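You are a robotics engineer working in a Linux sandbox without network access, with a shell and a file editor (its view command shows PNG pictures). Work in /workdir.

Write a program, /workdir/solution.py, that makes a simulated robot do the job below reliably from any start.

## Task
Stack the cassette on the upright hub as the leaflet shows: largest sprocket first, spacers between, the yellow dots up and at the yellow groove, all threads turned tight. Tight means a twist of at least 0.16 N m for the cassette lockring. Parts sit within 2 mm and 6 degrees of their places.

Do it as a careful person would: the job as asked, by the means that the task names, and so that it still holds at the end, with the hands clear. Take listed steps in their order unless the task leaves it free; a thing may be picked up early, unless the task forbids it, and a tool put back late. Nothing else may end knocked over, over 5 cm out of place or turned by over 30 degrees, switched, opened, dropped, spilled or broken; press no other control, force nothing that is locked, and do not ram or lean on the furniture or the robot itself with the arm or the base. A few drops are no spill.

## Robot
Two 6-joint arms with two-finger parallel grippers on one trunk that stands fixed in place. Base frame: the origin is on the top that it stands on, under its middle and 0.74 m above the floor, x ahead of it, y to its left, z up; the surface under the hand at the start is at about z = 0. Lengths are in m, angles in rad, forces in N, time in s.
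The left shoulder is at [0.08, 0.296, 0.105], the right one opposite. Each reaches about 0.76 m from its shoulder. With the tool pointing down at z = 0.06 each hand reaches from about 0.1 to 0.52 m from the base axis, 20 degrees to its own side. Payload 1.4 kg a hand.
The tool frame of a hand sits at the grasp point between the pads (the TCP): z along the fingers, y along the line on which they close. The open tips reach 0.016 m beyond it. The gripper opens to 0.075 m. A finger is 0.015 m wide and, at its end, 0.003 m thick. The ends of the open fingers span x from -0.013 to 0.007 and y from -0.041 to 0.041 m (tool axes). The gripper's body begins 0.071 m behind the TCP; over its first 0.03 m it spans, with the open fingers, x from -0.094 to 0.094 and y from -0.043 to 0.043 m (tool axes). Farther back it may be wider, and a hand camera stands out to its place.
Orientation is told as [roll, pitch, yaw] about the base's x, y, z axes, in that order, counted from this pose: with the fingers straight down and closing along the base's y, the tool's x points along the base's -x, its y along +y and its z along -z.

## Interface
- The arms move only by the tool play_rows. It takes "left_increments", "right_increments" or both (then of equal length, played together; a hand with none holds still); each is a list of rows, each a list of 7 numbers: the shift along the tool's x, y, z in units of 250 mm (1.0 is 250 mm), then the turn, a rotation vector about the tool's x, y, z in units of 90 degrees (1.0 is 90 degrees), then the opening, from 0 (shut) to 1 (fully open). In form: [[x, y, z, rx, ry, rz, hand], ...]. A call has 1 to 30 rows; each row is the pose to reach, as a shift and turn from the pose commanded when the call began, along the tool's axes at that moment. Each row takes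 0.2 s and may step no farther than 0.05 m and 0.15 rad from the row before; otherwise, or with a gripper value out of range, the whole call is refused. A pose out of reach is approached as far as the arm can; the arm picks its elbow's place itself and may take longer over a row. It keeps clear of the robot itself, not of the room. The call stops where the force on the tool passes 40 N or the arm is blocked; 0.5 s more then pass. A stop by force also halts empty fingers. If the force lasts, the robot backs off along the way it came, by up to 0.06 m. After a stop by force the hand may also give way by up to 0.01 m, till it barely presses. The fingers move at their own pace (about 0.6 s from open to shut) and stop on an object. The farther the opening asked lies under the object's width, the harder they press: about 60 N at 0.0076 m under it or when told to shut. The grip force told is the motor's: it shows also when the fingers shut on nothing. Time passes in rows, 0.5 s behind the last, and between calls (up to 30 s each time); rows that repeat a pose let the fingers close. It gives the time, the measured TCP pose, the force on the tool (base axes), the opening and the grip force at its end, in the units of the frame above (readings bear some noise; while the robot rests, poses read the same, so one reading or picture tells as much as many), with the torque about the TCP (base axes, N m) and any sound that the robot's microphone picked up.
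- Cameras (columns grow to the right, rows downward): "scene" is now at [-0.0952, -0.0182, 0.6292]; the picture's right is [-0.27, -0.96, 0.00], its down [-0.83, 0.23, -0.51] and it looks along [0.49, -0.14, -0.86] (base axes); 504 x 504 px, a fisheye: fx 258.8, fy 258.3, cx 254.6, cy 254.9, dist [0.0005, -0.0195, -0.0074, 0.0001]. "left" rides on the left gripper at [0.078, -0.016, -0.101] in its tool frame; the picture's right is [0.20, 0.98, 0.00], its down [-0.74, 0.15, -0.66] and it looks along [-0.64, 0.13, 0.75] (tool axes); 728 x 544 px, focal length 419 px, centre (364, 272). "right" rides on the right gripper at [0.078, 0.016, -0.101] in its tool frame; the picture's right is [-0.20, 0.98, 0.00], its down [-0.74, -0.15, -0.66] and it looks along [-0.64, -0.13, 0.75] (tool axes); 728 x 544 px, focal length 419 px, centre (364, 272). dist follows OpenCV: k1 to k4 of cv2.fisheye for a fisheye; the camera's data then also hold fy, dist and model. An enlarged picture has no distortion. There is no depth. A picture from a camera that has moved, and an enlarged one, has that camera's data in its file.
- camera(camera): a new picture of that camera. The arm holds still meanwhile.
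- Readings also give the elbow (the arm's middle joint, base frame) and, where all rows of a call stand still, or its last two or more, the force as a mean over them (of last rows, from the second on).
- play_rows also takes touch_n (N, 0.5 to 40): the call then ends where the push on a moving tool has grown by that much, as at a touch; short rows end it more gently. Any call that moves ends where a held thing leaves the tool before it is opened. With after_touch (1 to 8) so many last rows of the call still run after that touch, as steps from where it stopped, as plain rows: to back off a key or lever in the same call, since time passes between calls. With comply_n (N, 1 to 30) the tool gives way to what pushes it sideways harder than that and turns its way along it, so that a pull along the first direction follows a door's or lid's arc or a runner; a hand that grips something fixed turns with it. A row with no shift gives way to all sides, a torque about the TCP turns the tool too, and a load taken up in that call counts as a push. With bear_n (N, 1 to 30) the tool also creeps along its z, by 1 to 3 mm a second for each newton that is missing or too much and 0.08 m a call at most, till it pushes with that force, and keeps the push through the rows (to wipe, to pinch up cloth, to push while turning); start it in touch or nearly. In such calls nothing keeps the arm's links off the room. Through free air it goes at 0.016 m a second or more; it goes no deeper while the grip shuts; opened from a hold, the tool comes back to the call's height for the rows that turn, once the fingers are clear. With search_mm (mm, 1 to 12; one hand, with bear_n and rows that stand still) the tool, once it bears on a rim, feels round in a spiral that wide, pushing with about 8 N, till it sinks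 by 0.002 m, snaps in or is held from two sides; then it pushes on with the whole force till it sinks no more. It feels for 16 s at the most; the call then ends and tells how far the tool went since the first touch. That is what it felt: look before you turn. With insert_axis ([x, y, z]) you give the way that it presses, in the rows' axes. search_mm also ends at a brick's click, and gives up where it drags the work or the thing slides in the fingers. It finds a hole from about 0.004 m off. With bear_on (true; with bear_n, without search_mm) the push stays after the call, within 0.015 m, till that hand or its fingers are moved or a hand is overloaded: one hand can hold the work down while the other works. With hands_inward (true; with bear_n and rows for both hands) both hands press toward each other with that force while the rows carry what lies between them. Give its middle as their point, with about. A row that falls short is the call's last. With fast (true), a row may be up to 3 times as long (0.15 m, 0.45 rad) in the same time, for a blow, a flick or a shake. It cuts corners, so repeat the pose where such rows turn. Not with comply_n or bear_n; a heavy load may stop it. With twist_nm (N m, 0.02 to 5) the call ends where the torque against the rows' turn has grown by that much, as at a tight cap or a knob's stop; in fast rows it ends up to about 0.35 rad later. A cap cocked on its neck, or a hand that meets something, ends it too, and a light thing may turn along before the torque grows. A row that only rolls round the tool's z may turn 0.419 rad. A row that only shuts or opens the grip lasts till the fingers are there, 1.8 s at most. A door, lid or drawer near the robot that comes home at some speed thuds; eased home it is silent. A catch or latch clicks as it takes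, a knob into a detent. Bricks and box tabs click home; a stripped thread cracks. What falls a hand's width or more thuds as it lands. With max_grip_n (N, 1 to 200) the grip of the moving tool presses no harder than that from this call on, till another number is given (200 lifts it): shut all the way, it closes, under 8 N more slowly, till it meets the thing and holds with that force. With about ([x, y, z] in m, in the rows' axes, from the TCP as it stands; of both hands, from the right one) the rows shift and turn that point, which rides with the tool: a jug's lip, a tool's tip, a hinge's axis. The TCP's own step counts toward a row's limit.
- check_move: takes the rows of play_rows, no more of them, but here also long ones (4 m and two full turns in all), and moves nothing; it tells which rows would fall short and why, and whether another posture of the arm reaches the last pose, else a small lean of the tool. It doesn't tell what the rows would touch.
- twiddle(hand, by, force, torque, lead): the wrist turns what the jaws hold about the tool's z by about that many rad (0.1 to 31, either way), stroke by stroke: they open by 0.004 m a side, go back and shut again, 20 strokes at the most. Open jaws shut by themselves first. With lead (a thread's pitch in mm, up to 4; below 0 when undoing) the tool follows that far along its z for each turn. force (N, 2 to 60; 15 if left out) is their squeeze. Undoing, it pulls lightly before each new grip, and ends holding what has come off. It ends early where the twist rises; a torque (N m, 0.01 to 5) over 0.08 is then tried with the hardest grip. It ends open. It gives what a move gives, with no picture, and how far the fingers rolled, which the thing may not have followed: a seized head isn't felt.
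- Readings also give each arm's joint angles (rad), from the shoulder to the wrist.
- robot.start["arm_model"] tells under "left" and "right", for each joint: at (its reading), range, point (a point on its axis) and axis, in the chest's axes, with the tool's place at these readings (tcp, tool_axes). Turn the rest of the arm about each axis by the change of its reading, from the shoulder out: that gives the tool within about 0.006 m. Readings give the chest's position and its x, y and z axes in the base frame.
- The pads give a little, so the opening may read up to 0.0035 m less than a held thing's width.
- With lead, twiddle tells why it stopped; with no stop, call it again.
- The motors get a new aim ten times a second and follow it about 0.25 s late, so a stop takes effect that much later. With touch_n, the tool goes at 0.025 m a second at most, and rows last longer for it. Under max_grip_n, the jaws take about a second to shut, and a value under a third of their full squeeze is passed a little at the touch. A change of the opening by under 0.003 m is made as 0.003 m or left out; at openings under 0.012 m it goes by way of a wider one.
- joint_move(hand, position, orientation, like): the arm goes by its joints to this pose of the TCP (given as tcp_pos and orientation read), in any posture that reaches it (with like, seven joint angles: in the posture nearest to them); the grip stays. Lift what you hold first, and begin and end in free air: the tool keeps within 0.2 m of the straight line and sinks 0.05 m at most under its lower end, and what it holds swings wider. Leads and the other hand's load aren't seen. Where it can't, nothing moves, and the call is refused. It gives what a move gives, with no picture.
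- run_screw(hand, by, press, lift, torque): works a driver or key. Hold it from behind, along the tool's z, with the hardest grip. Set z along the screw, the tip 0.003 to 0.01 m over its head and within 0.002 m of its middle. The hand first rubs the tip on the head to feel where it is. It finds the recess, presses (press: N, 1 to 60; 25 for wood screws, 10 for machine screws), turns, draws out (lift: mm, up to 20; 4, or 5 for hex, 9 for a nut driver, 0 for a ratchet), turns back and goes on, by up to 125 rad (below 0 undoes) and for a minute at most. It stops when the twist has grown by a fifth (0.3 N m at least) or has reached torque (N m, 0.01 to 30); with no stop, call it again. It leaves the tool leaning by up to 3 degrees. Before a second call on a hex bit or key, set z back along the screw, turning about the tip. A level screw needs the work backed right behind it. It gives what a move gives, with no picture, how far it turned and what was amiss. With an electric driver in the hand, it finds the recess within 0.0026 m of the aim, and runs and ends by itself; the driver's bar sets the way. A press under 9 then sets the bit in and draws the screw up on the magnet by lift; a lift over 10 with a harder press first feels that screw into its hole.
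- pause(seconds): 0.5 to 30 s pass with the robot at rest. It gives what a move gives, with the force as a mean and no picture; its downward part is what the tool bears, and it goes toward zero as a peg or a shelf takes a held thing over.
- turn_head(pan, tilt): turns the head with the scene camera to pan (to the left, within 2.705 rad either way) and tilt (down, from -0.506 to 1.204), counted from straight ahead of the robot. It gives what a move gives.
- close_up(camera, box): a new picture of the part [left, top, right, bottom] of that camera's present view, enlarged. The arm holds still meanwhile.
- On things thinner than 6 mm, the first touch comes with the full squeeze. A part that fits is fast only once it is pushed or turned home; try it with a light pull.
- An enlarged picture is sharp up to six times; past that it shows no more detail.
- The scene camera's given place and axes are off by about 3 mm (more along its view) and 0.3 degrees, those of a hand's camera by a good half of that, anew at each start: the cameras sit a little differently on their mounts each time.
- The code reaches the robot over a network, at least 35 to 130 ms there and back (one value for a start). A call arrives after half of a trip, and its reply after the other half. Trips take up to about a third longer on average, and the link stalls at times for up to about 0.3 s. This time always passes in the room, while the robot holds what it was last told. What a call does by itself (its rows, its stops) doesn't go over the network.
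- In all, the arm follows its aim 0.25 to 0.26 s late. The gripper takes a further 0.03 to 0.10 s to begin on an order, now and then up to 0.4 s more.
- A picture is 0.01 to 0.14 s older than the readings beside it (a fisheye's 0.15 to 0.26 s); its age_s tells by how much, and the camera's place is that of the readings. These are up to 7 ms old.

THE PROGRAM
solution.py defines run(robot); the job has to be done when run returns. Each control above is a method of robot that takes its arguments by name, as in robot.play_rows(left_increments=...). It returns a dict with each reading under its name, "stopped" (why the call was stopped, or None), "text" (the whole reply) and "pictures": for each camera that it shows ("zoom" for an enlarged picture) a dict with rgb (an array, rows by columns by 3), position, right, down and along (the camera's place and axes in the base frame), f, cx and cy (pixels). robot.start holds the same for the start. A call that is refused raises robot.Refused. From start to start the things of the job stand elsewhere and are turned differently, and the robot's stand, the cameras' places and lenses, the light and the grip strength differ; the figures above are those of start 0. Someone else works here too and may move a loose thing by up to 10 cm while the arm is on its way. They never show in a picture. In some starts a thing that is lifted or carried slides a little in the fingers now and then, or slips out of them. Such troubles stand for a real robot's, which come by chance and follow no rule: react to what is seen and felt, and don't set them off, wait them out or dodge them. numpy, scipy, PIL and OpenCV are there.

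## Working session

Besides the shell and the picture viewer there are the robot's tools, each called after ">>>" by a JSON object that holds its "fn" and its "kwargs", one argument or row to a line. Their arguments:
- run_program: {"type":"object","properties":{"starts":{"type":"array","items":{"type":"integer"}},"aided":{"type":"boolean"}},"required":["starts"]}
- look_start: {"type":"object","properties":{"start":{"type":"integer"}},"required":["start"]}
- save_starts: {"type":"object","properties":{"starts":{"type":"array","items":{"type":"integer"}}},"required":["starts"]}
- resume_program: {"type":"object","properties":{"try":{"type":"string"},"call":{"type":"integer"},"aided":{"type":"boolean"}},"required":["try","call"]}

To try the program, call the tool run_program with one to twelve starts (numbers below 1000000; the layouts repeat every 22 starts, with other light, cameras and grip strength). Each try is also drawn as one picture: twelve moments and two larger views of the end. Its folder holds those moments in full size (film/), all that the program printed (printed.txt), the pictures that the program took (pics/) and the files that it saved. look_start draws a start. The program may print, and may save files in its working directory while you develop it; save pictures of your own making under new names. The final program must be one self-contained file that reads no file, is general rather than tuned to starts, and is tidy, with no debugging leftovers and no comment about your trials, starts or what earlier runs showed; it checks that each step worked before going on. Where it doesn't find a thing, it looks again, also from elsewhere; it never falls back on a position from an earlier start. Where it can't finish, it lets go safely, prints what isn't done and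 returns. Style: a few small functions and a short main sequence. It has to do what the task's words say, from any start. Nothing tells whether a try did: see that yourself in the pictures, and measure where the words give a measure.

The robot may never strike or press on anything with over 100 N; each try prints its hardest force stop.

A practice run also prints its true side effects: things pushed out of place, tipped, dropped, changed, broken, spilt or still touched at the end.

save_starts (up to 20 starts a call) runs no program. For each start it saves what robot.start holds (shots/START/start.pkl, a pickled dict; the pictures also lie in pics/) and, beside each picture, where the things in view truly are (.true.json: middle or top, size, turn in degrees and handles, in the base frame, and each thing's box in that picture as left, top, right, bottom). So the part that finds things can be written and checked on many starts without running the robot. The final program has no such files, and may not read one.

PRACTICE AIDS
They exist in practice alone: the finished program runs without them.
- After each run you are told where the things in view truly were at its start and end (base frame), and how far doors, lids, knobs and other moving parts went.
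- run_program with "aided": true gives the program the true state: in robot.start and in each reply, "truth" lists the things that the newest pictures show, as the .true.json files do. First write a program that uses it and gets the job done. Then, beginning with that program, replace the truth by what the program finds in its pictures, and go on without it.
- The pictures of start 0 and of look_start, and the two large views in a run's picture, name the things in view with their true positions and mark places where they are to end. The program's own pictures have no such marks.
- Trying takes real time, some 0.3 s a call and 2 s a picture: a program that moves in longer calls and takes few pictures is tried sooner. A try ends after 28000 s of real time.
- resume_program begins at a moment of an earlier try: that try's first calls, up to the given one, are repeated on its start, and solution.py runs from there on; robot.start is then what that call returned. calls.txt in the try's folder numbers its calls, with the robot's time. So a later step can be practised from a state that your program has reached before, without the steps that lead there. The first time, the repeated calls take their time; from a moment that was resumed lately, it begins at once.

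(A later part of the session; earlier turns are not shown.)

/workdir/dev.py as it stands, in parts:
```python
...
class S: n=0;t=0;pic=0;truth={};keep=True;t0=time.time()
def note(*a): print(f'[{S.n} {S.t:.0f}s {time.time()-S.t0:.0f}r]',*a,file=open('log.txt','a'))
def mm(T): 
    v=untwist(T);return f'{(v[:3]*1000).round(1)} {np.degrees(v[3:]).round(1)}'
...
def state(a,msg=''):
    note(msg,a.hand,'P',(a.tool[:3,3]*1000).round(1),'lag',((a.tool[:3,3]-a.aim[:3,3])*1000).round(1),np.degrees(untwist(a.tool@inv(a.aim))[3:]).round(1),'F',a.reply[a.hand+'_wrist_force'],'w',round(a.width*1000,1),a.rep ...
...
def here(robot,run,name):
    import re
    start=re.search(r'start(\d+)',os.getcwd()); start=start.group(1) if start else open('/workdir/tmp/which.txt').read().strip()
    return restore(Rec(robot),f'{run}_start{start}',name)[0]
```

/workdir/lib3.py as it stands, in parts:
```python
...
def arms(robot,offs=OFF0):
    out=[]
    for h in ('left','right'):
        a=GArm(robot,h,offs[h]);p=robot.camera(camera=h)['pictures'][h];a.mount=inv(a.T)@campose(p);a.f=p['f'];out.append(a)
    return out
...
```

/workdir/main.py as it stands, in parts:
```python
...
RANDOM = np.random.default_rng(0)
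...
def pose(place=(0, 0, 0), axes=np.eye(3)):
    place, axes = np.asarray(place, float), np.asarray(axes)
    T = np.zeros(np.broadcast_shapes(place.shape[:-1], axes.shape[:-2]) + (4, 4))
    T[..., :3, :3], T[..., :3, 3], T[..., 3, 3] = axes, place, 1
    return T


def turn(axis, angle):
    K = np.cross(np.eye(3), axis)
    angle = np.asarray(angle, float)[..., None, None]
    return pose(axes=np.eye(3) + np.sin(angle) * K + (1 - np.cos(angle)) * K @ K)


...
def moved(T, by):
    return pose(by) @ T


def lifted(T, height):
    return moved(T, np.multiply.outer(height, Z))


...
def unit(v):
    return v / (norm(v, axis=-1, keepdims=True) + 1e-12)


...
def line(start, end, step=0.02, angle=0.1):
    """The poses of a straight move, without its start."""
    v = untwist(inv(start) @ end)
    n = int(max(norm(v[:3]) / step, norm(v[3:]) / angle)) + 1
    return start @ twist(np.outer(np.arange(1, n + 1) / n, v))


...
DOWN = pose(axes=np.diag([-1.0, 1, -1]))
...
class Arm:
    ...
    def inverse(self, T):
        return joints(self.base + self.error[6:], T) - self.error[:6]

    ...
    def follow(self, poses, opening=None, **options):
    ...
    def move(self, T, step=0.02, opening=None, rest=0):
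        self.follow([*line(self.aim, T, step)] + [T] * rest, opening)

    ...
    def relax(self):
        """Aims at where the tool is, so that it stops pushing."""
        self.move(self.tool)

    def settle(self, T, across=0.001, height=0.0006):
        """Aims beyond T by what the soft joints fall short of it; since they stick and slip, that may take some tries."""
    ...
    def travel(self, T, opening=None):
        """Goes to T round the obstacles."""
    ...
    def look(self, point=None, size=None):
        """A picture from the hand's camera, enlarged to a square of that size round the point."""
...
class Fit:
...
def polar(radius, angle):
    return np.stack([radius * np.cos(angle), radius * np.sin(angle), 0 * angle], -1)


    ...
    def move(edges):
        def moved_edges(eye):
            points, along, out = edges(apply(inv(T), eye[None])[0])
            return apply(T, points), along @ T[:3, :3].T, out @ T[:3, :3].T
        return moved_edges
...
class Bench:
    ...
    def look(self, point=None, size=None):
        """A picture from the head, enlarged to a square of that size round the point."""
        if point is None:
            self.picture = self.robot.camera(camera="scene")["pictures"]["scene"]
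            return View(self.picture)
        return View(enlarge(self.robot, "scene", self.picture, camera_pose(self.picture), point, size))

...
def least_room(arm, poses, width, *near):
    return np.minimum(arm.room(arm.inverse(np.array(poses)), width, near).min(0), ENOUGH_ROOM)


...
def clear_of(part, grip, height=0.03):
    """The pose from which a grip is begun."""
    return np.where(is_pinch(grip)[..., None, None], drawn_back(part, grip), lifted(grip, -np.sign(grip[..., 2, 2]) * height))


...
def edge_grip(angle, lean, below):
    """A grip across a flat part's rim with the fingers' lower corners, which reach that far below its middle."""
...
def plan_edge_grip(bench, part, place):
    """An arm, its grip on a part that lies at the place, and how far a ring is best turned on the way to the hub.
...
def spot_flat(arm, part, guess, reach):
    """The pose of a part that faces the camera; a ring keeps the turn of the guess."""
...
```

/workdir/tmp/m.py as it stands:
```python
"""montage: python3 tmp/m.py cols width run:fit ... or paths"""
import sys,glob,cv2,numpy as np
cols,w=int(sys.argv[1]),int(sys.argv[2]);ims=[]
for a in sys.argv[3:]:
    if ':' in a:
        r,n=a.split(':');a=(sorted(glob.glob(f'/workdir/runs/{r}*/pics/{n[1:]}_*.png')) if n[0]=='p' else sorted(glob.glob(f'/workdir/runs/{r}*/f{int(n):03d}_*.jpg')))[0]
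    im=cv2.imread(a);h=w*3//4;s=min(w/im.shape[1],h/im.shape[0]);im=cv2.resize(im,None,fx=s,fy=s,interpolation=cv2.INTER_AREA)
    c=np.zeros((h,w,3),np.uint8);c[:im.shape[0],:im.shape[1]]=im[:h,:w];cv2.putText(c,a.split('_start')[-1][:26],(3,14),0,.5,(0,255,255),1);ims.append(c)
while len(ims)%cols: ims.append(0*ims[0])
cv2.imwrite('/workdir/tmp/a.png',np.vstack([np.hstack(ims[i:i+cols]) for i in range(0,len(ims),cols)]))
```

```bash
cd /workdir && grep -v "find_loose" runs/052_start254/log.txt | cut -c1-190 | sed -n 8,24p; grep "trouble\|TROUBLE" runs/052_start254/log.txt | cut -c1-150; python3 tmp/m.py 2 700 052:33 052:53
```

```text
[58 107s 34r]    travel/grip_edges left P [468.4  76.1  45.8] lag [2.2 1.4 1.5] [ 0.1 -0.1 -0. ] F [-1.7, 0.9, 0.0] w 65.6 0.1
[59 107s 35r] f033 spot_flat share 0.48 off [ 1.8  2.1 -0.9] [ 0.  -0.6 -1.6] at [455.2  27.5   0.1]
[59 107s 35r] f034 spot_flat share 0.49 off [ 0. -0.  0.] [-0.  0.  0.] at [455.2  27.4   0.1]
[60 110s 37r]    grip_edges/g left P [466.8  72.4  15.8] lag [-0.3  0.6  2.6] [-0.1  0.   0.1] F [1.5, -0.9, 2.5] w 65.6 0.0
[61 110s 37r]    move/settle left P [466.6  72.3  15.4] lag [-0.7  1.   4.2] [-0.   0.   0.3] F [-2.7, 1.8, 0.4] w 65.6 0.1
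[62 111s 38r]    move/settle left P [466.7  72.3  15.5] lag [-0.9  1.4  6.1] [ 0.  -0.   0.2] F [0.8, 0.7, 2.4] w 65.6 0.1
[63 112s 38r]    move/settle left P [466.7  72.3  15.3] lag [-1.2  1.8  7.7] [ 0.1 -0.   0.2] F [-0.5, 1.1, 2.8] w 65.6 0.0
[64 113s 39r]    move/settle left P [466.7  72.3  15.3] lag [-1.4  2.3  9.4] [ 0.1 -0.   0.2] F [0.0, 0.3, 3.3] w 65.6 0.0
[65 114s 39r]    move/settle left P [466.8  72.3  15.3] lag [-1.7  2.7 11. ] [ 0.  -0.   0.2] F [1.1, 0.7, 4.2] w 65.6 0.1
[66 114s 40r]    move/settle left P [466.7  72.4  15.4] lag [-2.   3.2 12.8] [-0.  -0.   0.2] F [0.9, 0.3, 4.9] w 65.6 0.1
[67 115s 41r]    move/settle left P [466.7  72.4  15.3] lag [-2.3  3.7 14.4] [-0.1 -0.   0.2] F [3.4, 0.4, 8.1] w 65.6 0.0
[68 116s 42r]    move/settle left P [466.7  72.4  15.2] lag [-2.7  4.2 16. ] [-0.2 -0.   0.2] F [2.1, 1.0, 6.7] w 65.6 0.1
[69 117s 43r]    grip/grip_edges left P [471.8  69.7  16.5] lag [ 2.4  1.5 17.3] [-0.7 -1.3  0.1] F [0.7, 0.9, 4.8] w 0.0 42.1
[70 118s 43r]    move/relax left P [472.5  70.5  17.3] lag [0.7 0.8 0.8] [-0.1 -0.2  0.1] F [-2.0, 1.7, 0.8] w 0.0 42.3
[70 118s 43r]   ?? trouble ('the fingers have missed the 36 tooth sprocket',) ['grip_edges', 'fetch_flat']
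[71 119s 45r]    start_over/<lambda> left P [472.5  71.   17. ] lag [0.7 1.3 0.5] [-0.  -0.   0.1] F [-4.2, 2.8, 0.4] w 20.1 0.0
[72 121s 46r]    start_over/<lambda> left P [467.8  72.7  54.4] lag [ 2.   1.3 -1.6] [0.2 0.3 0.1] F [5.0, -3.2, 2.4] w 20.1 0.0
[70 118s 43r]   ?? trouble ('the fingers have missed the 36 tooth sprocket',) ['grip_edges', 'fetch_flat']
[112 163s 100r]   ?? trouble ('the fingers have missed the 36 tooth sprocket',) ['grip_edges', 'fetch_flat']
[152 202s 154r]   ?? trouble ('the fingers have missed the 36 tooth sprocket',) ['grip_edges', 'fetch_flat']
[192 241s 202r]   ?? trouble ('the fingers have missed the 36 tooth sprocket',) ['grip_edges', 'fetch_flat']
[234 283s 252r]   ?? trouble ('the fingers have missed the 36 tooth sprocket',) ['grip_edges', 'fetch_flat']
[234 283s 252r] TROUBLE the fingers have missed the 36 tooth sprocket
```

View /workdir/tmp/a.png

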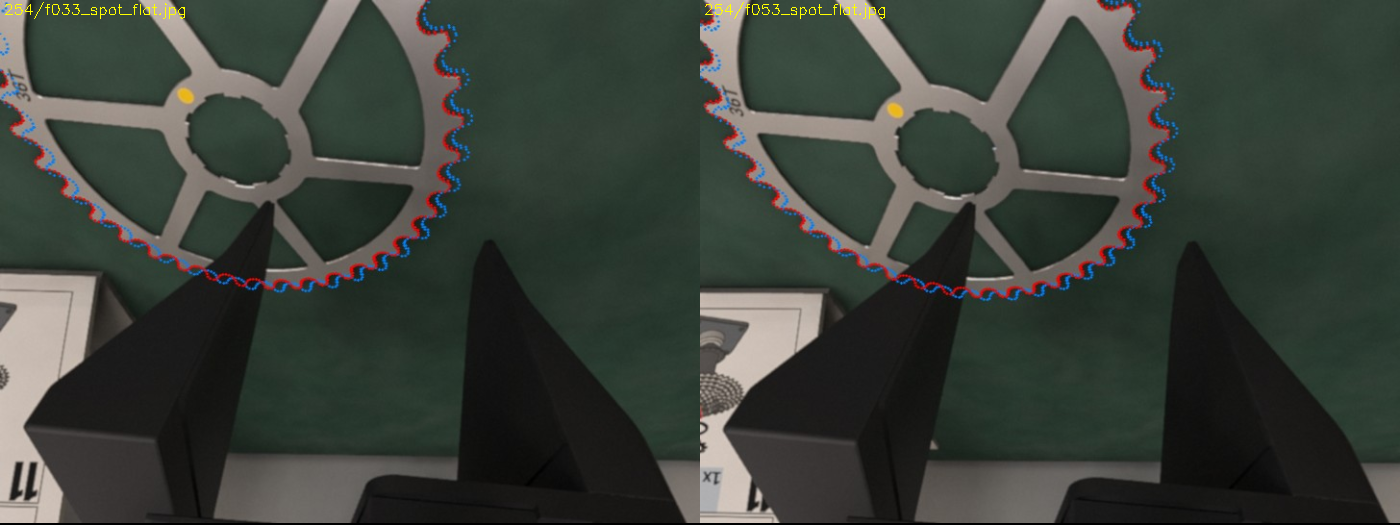

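```bash
cd /workdir && sed -n 54,60p runs/052_start254/calls.txt; cat > solution.py <<'E'
import sys; sys.path.insert(0,'/workdir')
from dev import *
def run(robot):
    b=here(robot,'052','a');part=b.parts[0]
    S.verbose=True
    for force,push in ((5,0.015),(10,0.015),(20,0.015),(5,0.006),(5,0.03)):
      try:
        note('=== force',force,push)
        arm,grip,turned=plan_edge_grip(b,part,part.loose)
        arm.travel(part.loose@clear_of(part,grip),part.span+0.008)
        seen=spot_flat(arm,part,part.loose,0.022);part.loose=seen
        close=seen@clear_of(part,grip,0.008)
        arm.follow([*line(arm.aim,close,0.01)]);arm.settle(close)
        arm.move(lifted(arm.aim,-0.006-push),0.004,rest=1)
        arm.look(seen[:3,3]+0.04*unit((seen@grip-seen)[:3,3]*(1,1,0)),0.1)
        arm.follow([arm.aim]*6,0,max_grip_n=force)
        arm.look(seen[:3,3]+0.04*unit((seen@grip-seen)[:3,3]*(1,1,0)),0.1)
        low=arm.tool
        if arm.width>0.03:
            arm.move(lifted(low,0.02),0.003,rest=3);arm.look()
            arm.move(lifted(low,0.0),0.003,rest=1)
        arm.relax();arm.grip(part.span+0.008,max_grip_n=200)
        arm.move(lifted(arm.aim,0.03),0.01)
      except Trouble as e:
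        note('TROUBLE',e)
E
```

```text
54 98.4 s close_up
55 98.7 s close_up
56 99.0 s close_up
57 106.3 s play_rows
58 107.3 s play_rows
59 107.3 s close_up
60 109.7 s play_rows
```

>>> {"fn": "resume_program", "kwargs": {
  "try": "052_start254",
  "call": 56
}}

```text
start 254: the program ran to its end; ended at 161 s after 45 calls; force stops 0; side effects: none; picture: runs/053_start254/film.png
truly, at the start (base frame, m): thirty six tooth sprocket middle [0.316, 0.075, 0.086], turned 64.0 degrees; sprocket spacer middle [0.416, -0.262, 0.027], turned -109.0 degrees; thirty two tooth sprocket middle [0.282, 0.092, 0.078], turned 64.0 degrees; sprocket spacer middle [0.392, -0.33, 0.027], turned -109.0 degrees; twenty eight tooth sprocket middle [0.247, 0.109, 0.07], turned 64.0 degrees; sprocket spacer middle [0.368, -0.398, 0.027], turned -109.0 degrees; twenty four tooth sprocket middle [0.213, 0.125, 0.062], turned 64.0 degrees; sprocket spacer middle [0.344, -0.466, 0.027], turned -109.0 degrees; twenty one tooth sprocket middle [0.178, 0.142, 0.056], turned 64.0 degrees; eighteen tooth sprocket middle [0.144, 0.159, 0.05], turned 64.0 degrees; sprocket spacer middle [0.338, -0.273, 0.027], turned -109.0 degrees; sixteen tooth sprocket middle [0.11, 0.176, 0.046], turned 64.0 degrees; sprocket spacer middle [0.314, -0.341, 0.027], turned -109.0 degrees; fourteen tooth sprocket middle [0.269, -0.223, 0.025], turned -109.0 degrees; sprocket spacer middle [0.29, -0.409, 0.027], turned -109.0 degrees; twelve tooth sprocket middle [0.239, -0.308, 0.025], turned -109.0 degrees
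truly, at the end (base frame, m): thirty six tooth sprocket middle [0.449, 0.027, 0.001], turned -54.0 degrees; thirty two tooth sprocket middle [0.282, 0.092, 0.078], turned 64.0 degrees; twenty eight tooth sprocket middle [0.247, 0.109, 0.07], turned 64.0 degrees; twenty four tooth sprocket middle [0.213, 0.125, 0.062], turned 64.0 degrees; twenty one tooth sprocket middle [0.178, 0.142, 0.057], turned 64.0 degrees; eighteen tooth sprocket middle [0.144, 0.159, 0.051], turned 64.0 degrees; sixteen tooth sprocket middle [0.11, 0.176, 0.047], turned 64.0 degrees; fourteen tooth sprocket middle [0.269, -0.223, 0.025], turned -109.0 degrees; eleven tooth sprocket middle [0.211, -0.388, 0.026], turned -109.0 degrees; cassette lockring middle [0.183, -0.468, 0.025], turned -109.0 degrees; sprocket board middle [0.212, 0.126, 0.014], turned -116.0 degrees; cassette leaflet middle [0.61, -0.264, 0.133], turned -91.0 degrees; amber reflector middle [0.35, 0.323, 0.039], turned -90.0 degrees; spacer board middle [0.293, -0.371, 0.015], turned -109.0 degrees; dust cap middle [0.285, 0.345, 0.022], turned -90.0 degrees; bronze sleeve middle [0.35, 0.375, 0.053], turned -90.0 degrees
```

```bash
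cd /workdir && grep -v "move/settle\|travel" runs/053_start254/log.txt | cut -c1-170; ls runs/053_start254/pics | grep png | tr '\n' ' '
```

```text
[56 0s 14r] === force 5 0.015
[56 0s 14r] plan the 36 tooth sprocket left lean 8 head 130 turn 0 0.1
[59 108s 21r] f033 spot_flat share 0.5 off [ 2.1  1.9 -1.9] [-0.  -0.5 -1.6] at [454.9  27.4  -0.9]
[59 108s 21r] f034 spot_flat share 0.52 off [0. 0. 0.] [-0.  0.  0.] at [454.9  27.4  -0.9]
[60 110s 22r]    run/<module> left P [467.2  72.6  21.5] lag [0.3 0.8 1.2] [ 0.  -0.2  0.4] F [0.5, -1.0, 0.3] w 65.6 0.0
[69 118s 27r]    move/run left P [467.7  71.   15. ] lag [-0.3 -1.  14.6] [-0.5 -0.5 -0.2] F [2.3, -1.2, 6.8] w 65.6 0.1
[71 121s 30r]   !! play_rows stopped in row 4 (left hand): the held thing left the tool; the commanded pose is now the measured one []
[71 121s 30r]    run/<module> left P [469.7  70.8  17.8] lag [0. 0. 0.] [ 0.  0. -0.] F [5.0, -3.1, 1.6] w 30.6 0.0
[71 121s 30r]   ?? trouble ('the left arm was held up',) ['follow', 'run', '<module>', '_run_code', '_run_module_as_main']
[71 121s 30r] TROUBLE the left arm was held up
[71 121s 30r] === force 10 0.015
[71 121s 30r] plan the 36 tooth sprocket left lean 8 head 150 turn 0 0.1
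[73 122s 33r] f035 spot_flat share 0.51 off [-0.9  0.2  0.7] [-0.1 -0.5 -0.8] at [455.7  27.8  -0.2]
[73 122s 33r] f036 spot_flat share 0.53 off [0. 0. 0.] [-0.  0.  0.] at [455.7  27.8  -0.2]
[74 124s 34r]    run/<module> left P [453.5  73.1  20.3] lag [ 1.1 -0.5 -0.7] [-0.3 -0.1  0.1] F [-0.5, -0.1, 0.7] w 65.6 0.0
[76 127s 37r]    move/run left P [452.5  73.7  14.9] lag [ 0.9 -0.2 14.3] [-0.3 -0.1  0.1] F [2.6, -2.2, 7.4] w 65.6 0.1
[78 130s 40r]    run/<module> left P [452.6  74.3  14.9] lag [ 1.1  0.4 14.4] [-0.4 -0.5 -0.3] F [-2.0, 1.2, 5.3] w 57.5 13.6
[80 133s 45r]    move/run left P [452.   75.7  27.9] lag [-0.6  1.4 -7.1] [0.5 0.7 0.1] F [-0.5, 1.0, -0.7] w 57.5 14.0
[82 135s 48r]    move/run left P [452.3  75.1  15.6] lag [-0.3  0.8  0.7] [0.3 0.6 0.1] F [1.4, -1.1, 0.8] w 57.5 13.7
[83 136s 49r]    move/relax left P [452.5  76.   16.2] lag [0.2 0.9 0.6] [0.  0.  0.1] F [1.1, -1.1, -0.4] w 57.5 14.1
[84 137s 50r]    grip/run left P [452.7  75.4  16. ] lag [0.4 0.3 0.4] [-0.  -0.   0.1] F [-0.4, -0.7, 0.1] w 65.3 0.1
[85 138s 51r]    move/run left P [453.   76.5  41.2] lag [ 0.7  1.4 -4.4] [0.2 0.3 0.1] F [-4.2, 2.2, -1.2] w 65.3 0.1
[85 138s 51r] === force 20 0.015
[85 138s 51r] plan the 36 tooth sprocket left lean 8 head 150 turn 0 0.1
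[87 140s 53r] f037 spot_flat share 0.52 off [-2.  -1.4 -0.2] [-0.2 -0.5  1.4] at [456.5  30.1  -0.3]
[87 140s 53r] f038 spot_flat share 0.54 off [0. 0. 0.] [-0.  0.  0.] at [456.5  30.1  -0.3]
[88 142s 54r]    run/<module> left P [453.2  75.7  19.4] lag [ 1.1 -0.  -1.4] [ 0.1  0.2 -0.1] F [3.1, -1.9, 1.3] w 65.3 0.1
[92 146s 57r]    move/run left P [452.7  74.9  15.2] lag [ 1.4 -0.8 12. ] [-0.3 -0.2 -0.1] F [2.7, -2.1, 6.9] w 65.3 0.2
[94 148s 59r]    run/<module> left P [452.2  77.   15.3] lag [ 0.9  1.3 12.1] [ 0.  -0.6 -0.2] F [-1.4, 0.9, 3.3] w 57.5 16.7
[96 150s 62r]   !! play_rows stopped in row 6 (left hand): the held thing left the tool; the commanded pose is now the measured one []
[96 150s 62r]    move/run left P [452.   75.7  19.8] lag [0. 0. 0.] [-0.  0. -0.] F [0.1, 0.4, 0.0] w 39.4 0.1
[96 150s 62r]   ?? trouble ('the left arm was held up',) ['follow', 'move', 'run', '<module>', '_run_code', '_run_module_as_main']
[96 150s 62r] TROUBLE the left arm was held up
[96 150s 62r] === force 5 0.006
[96 150s 62r] plan the 36 tooth sprocket right lean 8 head -120 turn 0 0.1
[98 159s 68r]   !! ['right hand out of reach, approached as far as the arm can: row 4 (row 4: the arm would meet the other arm; short by 0.019 m and 0.052 rad)']
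[98 159s 68r] TROUBLE the right arm was held up
[98 159s 68r] === force 5 0.03
[98 159s 68r] plan the 36 tooth sprocket right lean 8 head -120 turn 0 0.1
[99 160s 70r]   !! ['right hand out of reach, approached as far as the arm can: row 1 (row 1: joint 4 at its end (1 is at the shoulder); short by 0.009 m and 0.052 rad)']
[100 161s 70r] TROUBLE the right arm was held up
072_zoom.png 076_zoom.png 089_zoom.png 092_zoom.png 097_zoom.png 099_zoom.png 102_left.png 108_zoom.png 115_zoom.png 117_zoom.png 
```

```bash
cd /workdir && P=runs/053_start254/pics; python3 tmp/m.py 3 600 $P/076_zoom.png $P/097_zoom.png $P/099_zoom.png $P/102_left.png $P/115_zoom.png $P/117_zoom.png
```

```text
(no output)
```

View /workdir/tmp/a.png

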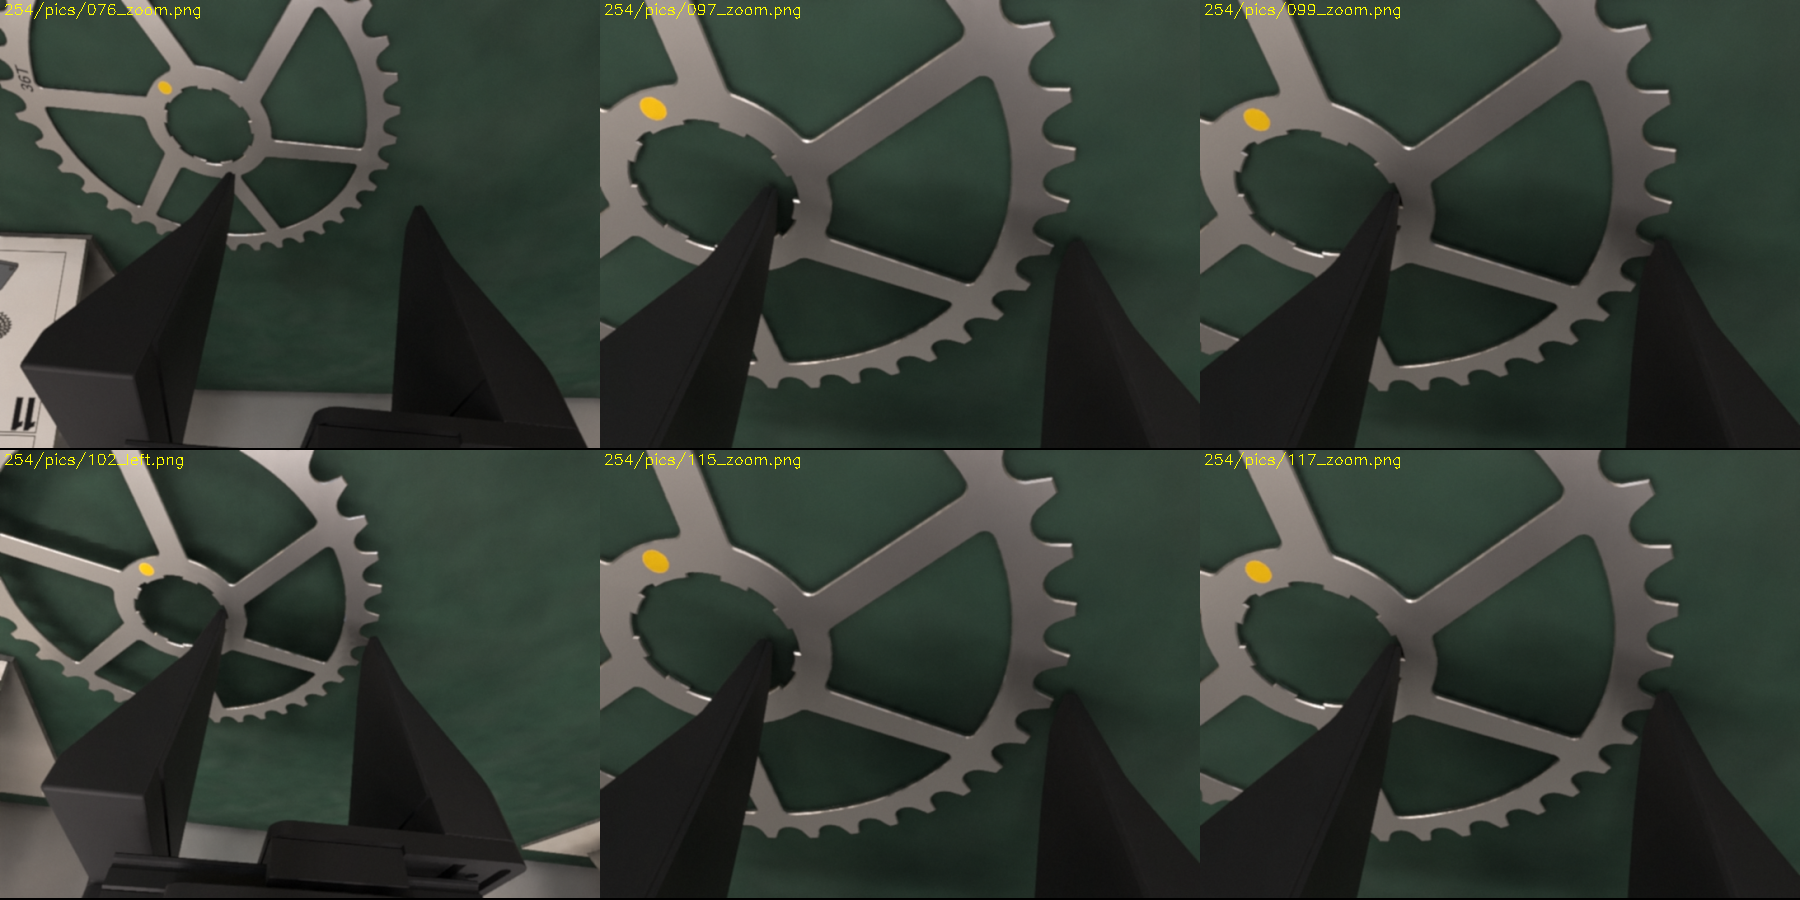

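```bash
cd /workdir && cat > solution.py <<'E'
import sys; sys.path.insert(0,'/workdir')
from dev import *
def run(robot):
    b=here(robot,'052','a');part=b.parts[0];arm=b.arms[0]
    for kind,force,push in (('bore',10,0.012),('bore',20,0.012),('bore',5,0.012),('bore',10,0.012),('bore',40,0.012),('ring',10,0.012),('ring',20,0.012)):
      try:
        note('===',kind,force,push);arm.barred=[]
        if kind=='bore':
            ang=np.pi/2+np.arange(36)*np.pi/18;span=part.radius-0.0159
            mid=polar(part.radius-span/2,ang)
        else:
            ang=np.radians(np.arange(30,360,60));span=0.048;mid=polar(0*ang,ang)
        grips=np.concatenate([pose(mid)@turn(Z,ang+s*np.pi/2)@DOWN@pose(-0.0142*Z) for s in (1,-1)])
        room=least_room(arm,[lifted(part.loose,h)@grips for h in (0,0.03)],span+0.008,'room','board','rack','foot')
        q=arm.inverse(part.loose@grips)
        k=(room-0.003*abs(q[:,5])+RANDOM.uniform(0,0.002,len(q))).argmax();grip=grips[k];note('k',k,room[k],q[k])
        arm.travel(part.loose@clear_of(part,grip),span+0.008)
        seen=spot_flat(arm,part,part.loose,0.022);part.loose=seen
        close=seen@clear_of(part,grip,0.008)
        arm.follow([*line(arm.aim,close,0.01)]);arm.settle(close)
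        arm.move(lifted(arm.aim,-0.008-push),0.004,rest=1);state(arm,'down')
        arm.follow([arm.aim]*6,0,max_grip_n=force);state(arm,'shut')
        arm.look(seen[:3,3]+0.02*unit((seen@grip-seen)[:3,3]*(1,1,0)),0.12)
        low=arm.tool
        if arm.width>0.03:
            arm.move(lifted(low,0.05),0.005,rest=3);state(arm,'up');arm.look()
            arm.move(lifted(low,0.06)@turn(Y,0.4),rest=1);arm.move(lifted(low,0.06)@turn(Y,-0.2),rest=1)
            arm.move(moved(low,(-0.04,0,0.06)),0.045);arm.move(moved(low,(0.0,0,0.05)),0.045);state(arm,'shaken');arm.look()
            arm.move(lifted(low,0.0),0.005,rest=1)
      except Trouble as e:
        note('TROUBLE',e)
      arm.relax();arm.grip(span+0.008,max_grip_n=200)
      arm.move(lifted(arm.aim,0.03),0.01)
E
```

```text
(no output)
```

>>> {"fn": "resume_program", "kwargs": {
  "try": "052_start254",
  "call": 56
}}

```text
start 254: the program ran to its end; ended at 215 s after 83 calls; force stops 0; side effects: none; picture: runs/054_start254/film.png
truly, at the start (base frame, m): thirty six tooth sprocket middle [0.316, 0.075, 0.086], turned 64.0 degrees; sprocket spacer middle [0.416, -0.262, 0.027], turned -109.0 degrees; thirty two tooth sprocket middle [0.282, 0.092, 0.078], turned 64.0 degrees; sprocket spacer middle [0.392, -0.33, 0.027], turned -109.0 degrees; twenty eight tooth sprocket middle [0.247, 0.109, 0.07], turned 64.0 degrees; sprocket spacer middle [0.368, -0.398, 0.027], turned -109.0 degrees; twenty four tooth sprocket middle [0.213, 0.125, 0.062], turned 64.0 degrees; sprocket spacer middle [0.344, -0.466, 0.027], turned -109.0 degrees; twenty one tooth sprocket middle [0.178, 0.142, 0.056], turned 64.0 degrees; eighteen tooth sprocket middle [0.144, 0.159, 0.05], turned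 64.0 degrees; sprocket spacer middle [0.338, -0.273, 0.027], turned -109.0 degrees; sixteen tooth sprocket middle [0.11, 0.176, 0.046], turned 64.0 degrees; sprocket spacer middle [0.314, -0.341, 0.027], turned -109.0 degrees; fourteen tooth sprocket middle [0.269, -0.223, 0.025], turned -109.0 degrees; sprocket spacer middle [0.29, -0.409, 0.027], turned -109.0 degrees; twelve tooth sprocket middle [0.239, -0.308, 0.025], turned -109.0 degrees
truly, at the end (base frame, m): thirty six tooth sprocket middle [0.451, 0.036, 0.001], turned -51.0 degrees; thirty two tooth sprocket middle [0.282, 0.092, 0.078], turned 64.0 degrees; twenty eight tooth sprocket middle [0.247, 0.109, 0.07], turned 64.0 degrees; twenty four tooth sprocket middle [0.213, 0.125, 0.062], turned 64.0 degrees; twenty one tooth sprocket middle [0.178, 0.142, 0.057], turned 64.0 degrees; eighteen tooth sprocket middle [0.144, 0.159, 0.051], turned 64.0 degrees; sixteen tooth sprocket middle [0.11, 0.176, 0.047], turned 64.0 degrees; fourteen tooth sprocket middle [0.269, -0.223, 0.025], turned -109.0 degrees; twelve tooth sprocket middle [0.239, -0.308, 0.025], turned -109.0 degrees; eleven tooth sprocket middle [0.211, -0.388, 0.026], turned -109.0 degrees; cassette lockring middle [0.183, -0.468, 0.025], turned -109.0 degrees; sprocket board middle [0.212, 0.126, 0.014], turned -116.0 degrees; cassette leaflet middle [0.61, -0.264, 0.133], turned -91.0 degrees; red pedal body middle [0.425, 0.375, 0.06], turned -90.0 degrees; bronze sleeve middle [0.35, 0.375, 0.053], turned -90.0 degrees; right pedal board middle [0.33, 0.375, 0.021], turned -90.0 degrees
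```

```bash
cd /workdir && grep -v "move/settle\|travel\|0. 0. 0.\] \[-0" runs/054_start254/log.txt | cut -c1-170; ls runs/054_start254/pics | grep png | tr '\n' ' '
```

```text
[56 0s 1r] === bore 10 0.012
[56 0s 1r] k 52 0.02 [-0.48  0.9   0.95  1.31  0.04 -0.81]
[58 106s 6r] f033 spot_flat share 0.55 off [ 2.2  1.9 -1. ] [ 0.2 -0.7 -1.6] at [454.8  27.3   0. ]
[64 113s 9r] down left P [442.4  71.   14.8] lag [-0.5  0.6 10.3] [-0.1 -0.2  0.1] F [3.0, -1.1, 6.3] w 66.6 0.1
[65 115s 11r] shut left P [441.9  71.7  14.8] lag [-1.   1.3 10.2] [ 0.1 -0.1  0.2] F [2.9, -1.5, 4.6] w 59.2 6.3
[67 118s 14r]   !! play_rows stopped in row 5 (left hand): the held thing left the tool; the commanded pose is now the measured one []
[67 118s 14r]   ?? trouble ('the left arm was held up',) ['follow', 'move', 'run', '<module>', '_run_code', '_run_module_as_main']
[67 118s 14r] TROUBLE the left arm was held up
[70 121s 16r] === bore 20 0.012
[70 121s 16r] k 52 0.02 [-0.48  0.91  0.94  1.31  0.04 -0.79]
[72 122s 17r] f035 spot_flat share 0.56 off [-0.1 -1.6 -0.4] [-0.  -0.7 -1.4] at [453.9  28.6  -0.3]
[77 128s 21r] down left P [445.7  72.2  15.5] lag [ 2.  -0.2 11.1] [-0.5 -0.7  0. ] F [4.8, -2.4, 4.6] w 66.6 0.0
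[78 130s 22r] shut left P [444.   72.6  15. ] lag [ 0.2  0.2 10.6] [-0.2 -0.7 -0. ] F [2.0, -0.9, 3.4] w 58.8 16.5
[80 133s 24r]   !! play_rows stopped in row 4 (left hand): the held thing left the tool; the commanded pose is now the measured one []
[80 133s 24r]   ?? trouble ('the left arm was held up',) ['follow', 'move', 'run', '<module>', '_run_code', '_run_module_as_main']
[80 133s 24r] TROUBLE the left arm was held up
[83 137s 27r] === bore 5 0.012
[83 137s 27r] k 52 0.02 [-0.48  0.91  0.94  1.31  0.04 -0.76]
[85 138s 29r] f037 spot_flat share 0.56 off [ 1.8 -0.1  0.1] [-0.1 -0.8 -2.1] at [452.4  27.7  -0.2]
[87 142s 31r] down left P [442.6  71.7  14.7] lag [-0.7 -0.4 12.7] [-0.3 -0.5  0.2] F [0.9, -0.2, 4.9] w 67.0 0.1
[88 144s 33r] shut left P [442.5  72.6  14.6] lag [-0.8  0.5 12.5] [-0.2 -0.3 -0. ] F [1.5, -1.0, 5.5] w 59.5 5.4
[90 147s 35r]   !! play_rows stopped in row 5 (left hand): the held thing left the tool; the commanded pose is now the measured one []
[90 147s 35r]   ?? trouble ('the left arm was held up',) ['follow', 'move', 'run', '<module>', '_run_code', '_run_module_as_main']
[90 147s 35r] TROUBLE the left arm was held up
[93 151s 38r] === bore 10 0.012
[93 151s 38r] k 53 0.02 [-0.49  0.86  1.03  1.26  0.04 -0.9 ]
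[95 152s 40r] f039 spot_flat share 0.56 off [ 0.5 -1.5 -0.1] [-0.  -0.7 -1. ] at [451.1  28.6  -0.3]
[98 157s 42r] down left P [435.3  70.6  14.7] lag [-0.  -0.7 13.5] [-0.1 -0.3  0.1] F [4.8, -2.0, 6.9] w 66.6 0.1
[99 159s 43r] shut left P [434.5  72.3  14.7] lag [-0.8  1.  13.5] [-0.1 -0.7  0.1] F [0.4, 0.5, 4.9] w 59.5 8.0
[101 162s 46r]   !! play_rows stopped in row 5 (left hand): the held thing left the tool; the commanded pose is now the measured one []
[101 162s 46r]   ?? trouble ('the left arm was held up',) ['follow', 'move', 'run', '<module>', '_run_code', '_run_module_as_main']
[101 162s 46r] TROUBLE the left arm was held up
[104 165s 48r] === bore 40 0.012
[104 165s 48r] k 53 0.02 [-0.49  0.86  1.04  1.26  0.04 -0.88]
[106 166s 50r] f041 spot_flat share 0.56 off [-1.  -0.4 -0.1] [-0.  -0.7  0.3] at [451.7  29.5  -0.3]
[110 171s 53r] down left P [436.2  70.4  14.5] lag [ 1.3 -1.6 13.7] [-0.3 -0.4 -0.2] F [4.5, -3.3, 6.5] w 67.3 0.1
[111 173s 55r] shut left P [435.1  72.3  14.7] lag [ 0.2  0.3 13.9] [-0.3 -0.5 -0.2] F [1.8, -0.9, 5.6] w 58.8 32.3
[113 176s 58r]   !! play_rows stopped in row 5 (left hand): the held thing left the tool; the commanded pose is now the measured one []
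[113 176s 58r]   ?? trouble ('the left arm was held up',) ['follow', 'move', 'run', '<module>', '_run_code', '_run_module_as_main']
[113 176s 58r] TROUBLE the left arm was held up
[116 179s 60r] === ring 10 0.012
[116 179s 60r] k 4 0.016563567044026516 [-0.7   0.82  1.1   1.23  0.04  1.86]
[118 185s 65r] f043 spot_flat share 0.59 off [-1.3  1.8 -0.2] [-0.2 -0.4 -4.1] at [453.8  28.5  -0.6]
[118 185s 65r] f044 spot_flat share 0.61 off [-0. -0. -0.] [ 0. -0.  0.] at [453.8  28.6  -0.6]
[122 191s 69r] down left P [454.6  28.5  15.9] lag [ 3.   2.1 15.1] [ 0.2 -1.1  0.4] F [3.4, -3.1, 7.9] w 55.8 0.3
[123 196s 71r] shut left P [453.8  29.3  14.5] lag [ 2.2  2.9 13.7] [ 0.4 -1.2  0.3] F [-0.5, 0.2, 4.7] w 0.7 1.8
[127 199s 75r] === ring 20 0.012
[127 199s 75r] k 4 0.016627292869205373 [-0.7   0.86  1.05  1.26  0.04  1.76]
[129 200s 77r] f045 spot_flat share 0.59 off [-2.8 -1.8  0.4] [-0.2 -0.4  1.1] at [454.9  31.7  -0.2]
[129 200s 77r] f046 spot_flat share 0.61 off [-0. -0. -0.] [ 0. -0.  0.] at [454.9  31.7  -0.2]
[134 206s 80r] down left P [454.7  31.7  15.9] lag [ 1.3  0.6 15.1] [-0.2 -1.1  0.1] F [0.4, -2.5, 6.0] w 56.4 0.3
[135 211s 83r] shut left P [451.   37.1  14.3] lag [-2.4  6.  13.5] [ 0.8 -0.2  0.3] F [-2.2, 1.9, 4.1] w 0.0 18.7
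073_zoom.png 076_zoom.png 085_zoom.png 092_zoom.png 100_zoom.png 107_zoom.png 112_zoom.png 119_zoom.png 125_zoom.png 131_zoom.png 138_zoom.png 145_zoom.png 152_zoom.png 158_zoom.png 166_zoom.png 
```

```bash
cd /workdir && cat > solution.py <<'E'
import sys; sys.path.insert(0,'/workdir')
from dev import *
def run(robot):
    b=here(robot,'052','a');part=b.parts[0];arm=b.arms[0];S.keep=False
    for lean,force in [(l,f) for l in (4,8,15,25,40,-8,-20) for f in (8,20)]:
      push=0.012
      try:
        note('===',lean,force);arm.barred=[]
        ang=np.pi/2+np.arange(36)*np.pi/18;span=part.radius-0.017
        mid=polar(part.radius-span/2,ang)
        grips=np.concatenate([pose(mid)@edge_grip(ang+s*np.pi/2,np.radians(lean),0.0006) for s in (1,-1)])
        room=least_room(arm,[lifted(part.loose,h)@grips for h in (0,0.03)],span+0.008,'room','board','rack','foot')
        q=arm.inverse(part.loose@grips)
        k=(room-0.003*abs(q[:,5])-0.003*abs(q[:,4])+RANDOM.uniform(0,0.002,len(q))).argmax();grip=grips[k];note('k',k,room[k],q[k])
        arm.travel(part.loose@clear_of(part,grip),span+0.008)
        seen=spot_flat(arm,part,part.loose,0.022);part.loose=seen
        close=seen@clear_of(part,grip,0.008)
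        arm.follow([*line(arm.aim,close,0.01)]);arm.settle(close)
        arm.move(lifted(arm.aim,-0.008-push),0.004,rest=1);state(arm,'down');note('rel',mm(inv(seen@grip)@arm.tool))
        arm.follow([arm.aim]*6,0,max_grip_n=force);state(arm,'shut')
        low=arm.tool
        if arm.width>0.03:
            for h in (-0.004,0.002,0.006,0.010,0.02,0.04):
                arm.move(lifted(low,h),0.002,rest=1);note('   up',mm(inv(low)@arm.tool),round(arm.width*1000,1))
            arm.look()
            arm.move(lifted(low,0.05)@turn(Y,0.2),rest=1);arm.move(lifted(low,0.05)@turn(Y,-0.1),rest=1)
            arm.move(moved(low,(-0.04,0,0.05)),0.045);arm.move(moved(low,(0.0,0,0.04)),0.045);state(arm,'SHAKEN')
            arm.move(lifted(low,0.0),0.005,rest=1)
      except Trouble as e:
        pass
      arm.relax();arm.grip(span+0.008,max_grip_n=200)
      arm.move(lifted(arm.aim,0.03),0.01)
E
```

```text
(no output)
```

>>> {"fn": "resume_program", "kwargs": {
  "try": "052_start254",
  "call": 56
}}

```text
start 254: the program ran to its end; ended at 365 s after 194 calls; force stops 0; side effects: none; picture: runs/055_start254/film.png
truly, at the start (base frame, m): thirty six tooth sprocket middle [0.316, 0.075, 0.086], turned 64.0 degrees; sprocket spacer middle [0.416, -0.262, 0.027], turned -109.0 degrees; thirty two tooth sprocket middle [0.282, 0.092, 0.078], turned 64.0 degrees; sprocket spacer middle [0.392, -0.33, 0.027], turned -109.0 degrees; twenty eight tooth sprocket middle [0.247, 0.109, 0.07], turned 64.0 degrees; sprocket spacer middle [0.368, -0.398, 0.027], turned -109.0 degrees; twenty four tooth sprocket middle [0.213, 0.125, 0.062], turned 64.0 degrees; sprocket spacer middle [0.344, -0.466, 0.027], turned -109.0 degrees; twenty one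 tooth sprocket middle [0.178, 0.142, 0.056], turned 64.0 degrees; eighteen tooth sprocket middle [0.144, 0.159, 0.05], turned 64.0 degrees; sprocket spacer middle [0.338, -0.273, 0.027], turned -109.0 degrees; sixteen tooth sprocket middle [0.11, 0.176, 0.046], turned 64.0 degrees; sprocket spacer middle [0.314, -0.341, 0.027], turned -109.0 degrees; fourteen tooth sprocket middle [0.269, -0.223, 0.025], turned -109.0 degrees; sprocket spacer middle [0.29, -0.409, 0.027], turned -109.0 degrees; twelve tooth sprocket middle [0.239, -0.308, 0.025], turned -109.0 degrees
truly, at the end (base frame, m): thirty six tooth sprocket middle [0.474, 0.008, 0.001], turned -44.0 degrees; thirty two tooth sprocket middle [0.282, 0.092, 0.078], turned 64.0 degrees; twenty eight tooth sprocket middle [0.247, 0.109, 0.07], turned 64.0 degrees; twenty four tooth sprocket middle [0.213, 0.125, 0.062], turned 64.0 degrees; twenty one tooth sprocket middle [0.178, 0.142, 0.057], turned 64.0 degrees; eighteen tooth sprocket middle [0.144, 0.159, 0.051], turned 64.0 degrees; sixteen tooth sprocket middle [0.11, 0.176, 0.047], turned 64.0 degrees; fourteen tooth sprocket middle [0.269, -0.223, 0.025], turned -109.0 degrees; twelve tooth sprocket middle [0.239, -0.308, 0.025], turned -109.0 degrees; eleven tooth sprocket middle [0.211, -0.388, 0.026], turned -109.0 degrees; cassette lockring middle [0.183, -0.468, 0.025], turned -109.0 degrees; sprocket board middle [0.212, 0.126, 0.014], turned -116.0 degrees; cassette leaflet middle [0.61, -0.264, 0.133], turned -91.0 degrees; right pedal board middle [0.33, 0.375, 0.021], turned -90.0 degrees; spacer board middle [0.293, -0.371, 0.015], turned -109.0 degrees
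```

```bash
cd /workdir && grep -v "spot_flat\|trouble\|\] k " runs/055_start254/log.txt | cut -d']' -f2- | cut -c1-110
```

```text
 === 4 8
 down left P [442.9  71.8  15.1] lag [-0.5 -0.3 11. ] [-0.3 -0.2 -0. ] F [0.5, 0.0, 4.3] w 65.6 0.1
 rel [ 0.4  0.  -1.2] [ 0.3 -0.4  0.1]
 shut left P [442.9  72.7  15. ] lag [-0.5  0.6 10.8] [-0.2 -0.2 -0.2] F [-0.3, 0.4, 4.3] w 59.2 11.1
    up [ 0.2 -0.1 -0.3] [ 0.1 -0.2  0. ] 59.2
    up [-0.1  0.6 -1.6] [-0.1 -0.3 -0.1] 56.1
   !! play_rows stopped in row 4 (left hand): the held thing left the tool; the commanded pose is now the meas
 === 4 20
 down left P [445.7  72.1  15.3] lag [ 0.3 -1.1 12. ] [-0.3 -0.8 -0.1] F [0.5, -0.4, 5.0] w 65.3 0.2
 rel [-0.7 -1.1 -1. ] [ 0.5 -1.  -0.1]
   !! play_rows stopped in row 4 (left hand): the held thing left the tool; the commanded pose is now the meas
 === 8 8
 down left P [461.7  71.8  15.2] lag [ 0.9 -1.7 10. ] [-0.2 -0.8 -0.2] F [1.6, 0.0, 4.5] w 65.6 0.0
 rel [-0.6 -1.3 -0.3] [ 0.2 -0.7  0.1]
   !! play_rows stopped in row 4 (left hand): the held thing left the tool; the commanded pose is now the meas
 === 8 20
 down left P [453.1  72.6  15.7] lag [-0.1  0.2  8.4] [-0.6 -0.4 -0.1] F [2.6, -0.8, 4.6] w 66.0 0.1
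 rel [-0.1 -0.5 -0.7] [ 0.5 -0.8  0.1]
 shut left P [453.   72.9  15.4] lag [-0.2  0.5  8.1] [-0.3 -0.3 -0.3] F [-0.7, 0.6, 3.3] w 57.5 16.6
    up [-0.4  0.4 -0. ] [ 0.1 -0.1  0.1] 57.5
    up [-0.   0.4 -0.7] [-0.1  0.3  0.2] 57.5
   !! play_rows stopped in row 4 (left hand): the held thing left the tool; the commanded pose is now the meas
 === 15 8
 down left P [465.6  68.4  15.7] lag [-0.7  0.2 11.1] [-0.2 -0.1  0.1] F [1.5, -0.7, 6.2] w 65.3 0.0
 rel [ 0.7 -1.3 -0.9] [-0.1 -0.6  0.1]
 shut left P [465.8  67.8  15.7] lag [-0.5 -0.4 11.1] [-0.4 -0.3 -0. ] F [0.1, 0.2, 3.9] w 56.8 5.5
    up [ 0.1 -0.2 -0.9] [ 0.2 -0.3  0.1] 56.4
   !! play_rows stopped in row 5 (left hand): the held thing left the tool; the commanded pose is now the meas
 === 15 20
 down left P [468.5  68.5  15.3] lag [ 1.2  1.4 15.8] [-0.2 -0.5  0.3] F [1.9, -1.6, 7.6] w 65.3 0.0
 rel [-0.9  0.2  0.3] [ 0.3 -0.2  0.1]
   !! play_rows stopped in row 1 (left hand): the held thing left the tool; the commanded pose is now the meas
 === 25 8
 down left P [480.4  59.7  15.5] lag [ 0.5 -0.8 10.5] [-0.3 -0.4  0.2] F [2.0, -0.6, 6.0] w 66.0 0.1
 rel [-0.5 -0.6  0.2] [-0.1 -0.6  0.1]
 shut left P [484.1  57.2  15.3] lag [ 4.2 -3.4 10.2] [-1.3 -1.4 -0. ] F [-0.4, 0.2, 3.8] w 58.1 6.8
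    up [-1.4 -0.3  0.3] [ 0.  -0.5  0. ] 58.1
    up [-1.4 -0.3  0.2] [ 0.  -0.5  0. ] 57.8
    up [ 0.6 -0.7 -2.1] [ 0.   0.3 -0.1] 57.8
    up [ 0.5 -1.1 -3.9] [ 0.1  0.6 -0.1] 57.8
   !! play_rows stopped in row 3 (left hand): the held thing left the tool; the commanded pose is now the meas
 === 25 20
 down left P [481.7  56.4  15.4] lag [-0.3 -0.2 11.5] [-0.  -0.2 -0.1] F [1.2, -0.2, 7.0] w 65.6 0.2
 rel [-1.2 -0.3  0.2] [ 0.1 -0.5 -0. ]
 shut left P [485.8  54.2  15.5] lag [ 3.7 -2.4 11.6] [-0.8 -1.3 -0.1] F [-1.4, -0.2, 2.4] w 57.8 16.1
    up [-2.6 -0.3  0.8] [-0.1 -0.7  0. ] 57.5
    up [-1.5 -0.7  0.3] [-0.  -0.5  0.1] 57.5
    up [ 2.4 -0.8 -3.4] [ 0.  1. -0.] 57.5
    up [ 1.4 -0.7 -5.6] [ 0.   1.1 -0. ] 57.5
    up [ -2.1  -0.4 -11.5] [ 0.1  1.4 -0.1] 57.5
    up [-11.1  -0.6 -29.3] [ 0.1  1.6 -0. ] 57.5
   !! play_rows stopped in row 3 (left hand): the held thing left the tool; the commanded pose is now the meas
 === 40 8
 down left P [494.3  47.   14.8] lag [ 0.7  0.8 14.6] [-0.4 -0.7 -0.2] F [-2.1, 2.1, 5.6] w 65.6 0.0
 rel [-0.3 -0.2  0.1] [-0.1 -0.4 -0. ]
 shut left P [495.7  45.6  14.5] lag [ 2.  -0.6 14.4] [-0.8 -1.1 -0.3] F [-1.3, 1.2, 3.8] w 56.4 7.1
    up [-0.6  0.6 -0.1] [ 0.1 -0.4  0.1] 56.4
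    up [-0.5  0.6 -1.2] [ 0.1 -0.1  0.1] 56.1
   !! play_rows stopped in row 3 (left hand): the held thing left the tool; the commanded pose is now the meas
 === 40 20
 down left P [509.6  25.1  15.1] lag [-0.8 -2.2 16.2] [-1.  -0.1 -0.3] F [-0.4, 1.6, 6.7] w 66.0 0.0
 rel [-0.7 -0.7  0.3] [ 0.4 -0.9 -0.2]
 shut left P [513.1  22.1  15.2] lag [ 2.7 -5.2 16.3] [-2.  -1.2 -0.5] F [-1.1, 1.1, 3.6] w 56.1 16.7
   !! play_rows stopped in row 4 (left hand): the held thing left the tool; the commanded pose is now the meas
 === -8 8
 down left P [433.9  40.   16. ] lag [ 0.5  1.  13.7] [ 0.4 -1.  -0. ] F [0.5, -1.3, 6.0] w 66.0 0.0
 rel [ 1.3  0.7 -2.1] [-0.5  0.7 -0.1]
 shut left P [434.1  42.3  15.8] lag [ 0.8  3.2 13.6] [ 0.7 -1.3  0. ] F [-0.1, -1.5, 4.8] w 56.8 9.1
   !! play_rows stopped in row 6 (left hand): the held thing left the tool; the commanded pose is now the meas
 === -8 20
 down left P [431.2  32.8  16. ] lag [ 2.  -2.  14.6] [-1.  -0.8  0.1] F [1.6, -0.7, 6.0] w 66.0 0.3
 rel [ 0.6 -0.8 -1.7] [0.5 0.3 0. ]
 shut left P [429.1  32.   15.8] lag [-0.2 -2.8 14.5] [-1.4 -0.5 -0.4] F [0.0, -0.2, 4.5] w 56.4 16.1
    up [ 0.8 -0.9 -1. ] [0.4 0.6 0. ] 56.4
    up [ 0.5 -0.7 -1. ] [ 0.3  0.6 -0.1] 56.4
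   !! play_rows stopped in row 4 (left hand): the held thing left the tool; the commanded pose is now the meas
 === -20 8
 down left P [432.5  33.7  16.8] lag [-0.5 -0.4 13.9] [-0.4 -0.3  0. ] F [2.5, -0.6, 4.6] w 65.3 0.2
 rel [ 1.2  0.2 -1.6] [0.5 0.2 0.1]
 shut left P [431.1  32.6  16.6] lag [-1.8 -1.5 13.7] [-1.2  0.3  0. ] F [0.5, 0.1, 3.9] w 56.8 6.9
    up [1.2 0.1 0.1] [ 0.1  0.6 -0.1] 56.8
    up [ 0.6  0.4 -1.5] [ 0.   0.3 -0.2] 56.8
   !! play_rows stopped in row 3 (left hand): the held thing left the tool; the commanded pose is now the meas
 === -20 20
 down left P [432.2  30.2  17.1] lag [ 0.1 -0.6 10. ] [-0.8 -0.   0.3] F [2.5, 0.1, 4.2] w 65.6 0.0
 rel [ 1.3 -1.6 -1.8] [ 0.9  0.6 -0. ]
 shut left P [430.7  28.6  16.8] lag [-1.4 -2.3  9.8] [-1.   0.2  0.2] F [-1.0, 1.9, 2.9] w 56.4 16.7
    up [ 0.4 -0.2 -0.2] [ 0.   0.3 -0.1] 56.4
    up [ 0.7  0.  -0.3] [ 0.1  0.2 -0.2] 56.4
    up [ 1.1  0.4 -0.7] [-0.1  0.2 -0.2] 56.4
   !! play_rows stopped in row 4 (left hand): the held thing left the tool; the commanded pose is now the meas
```

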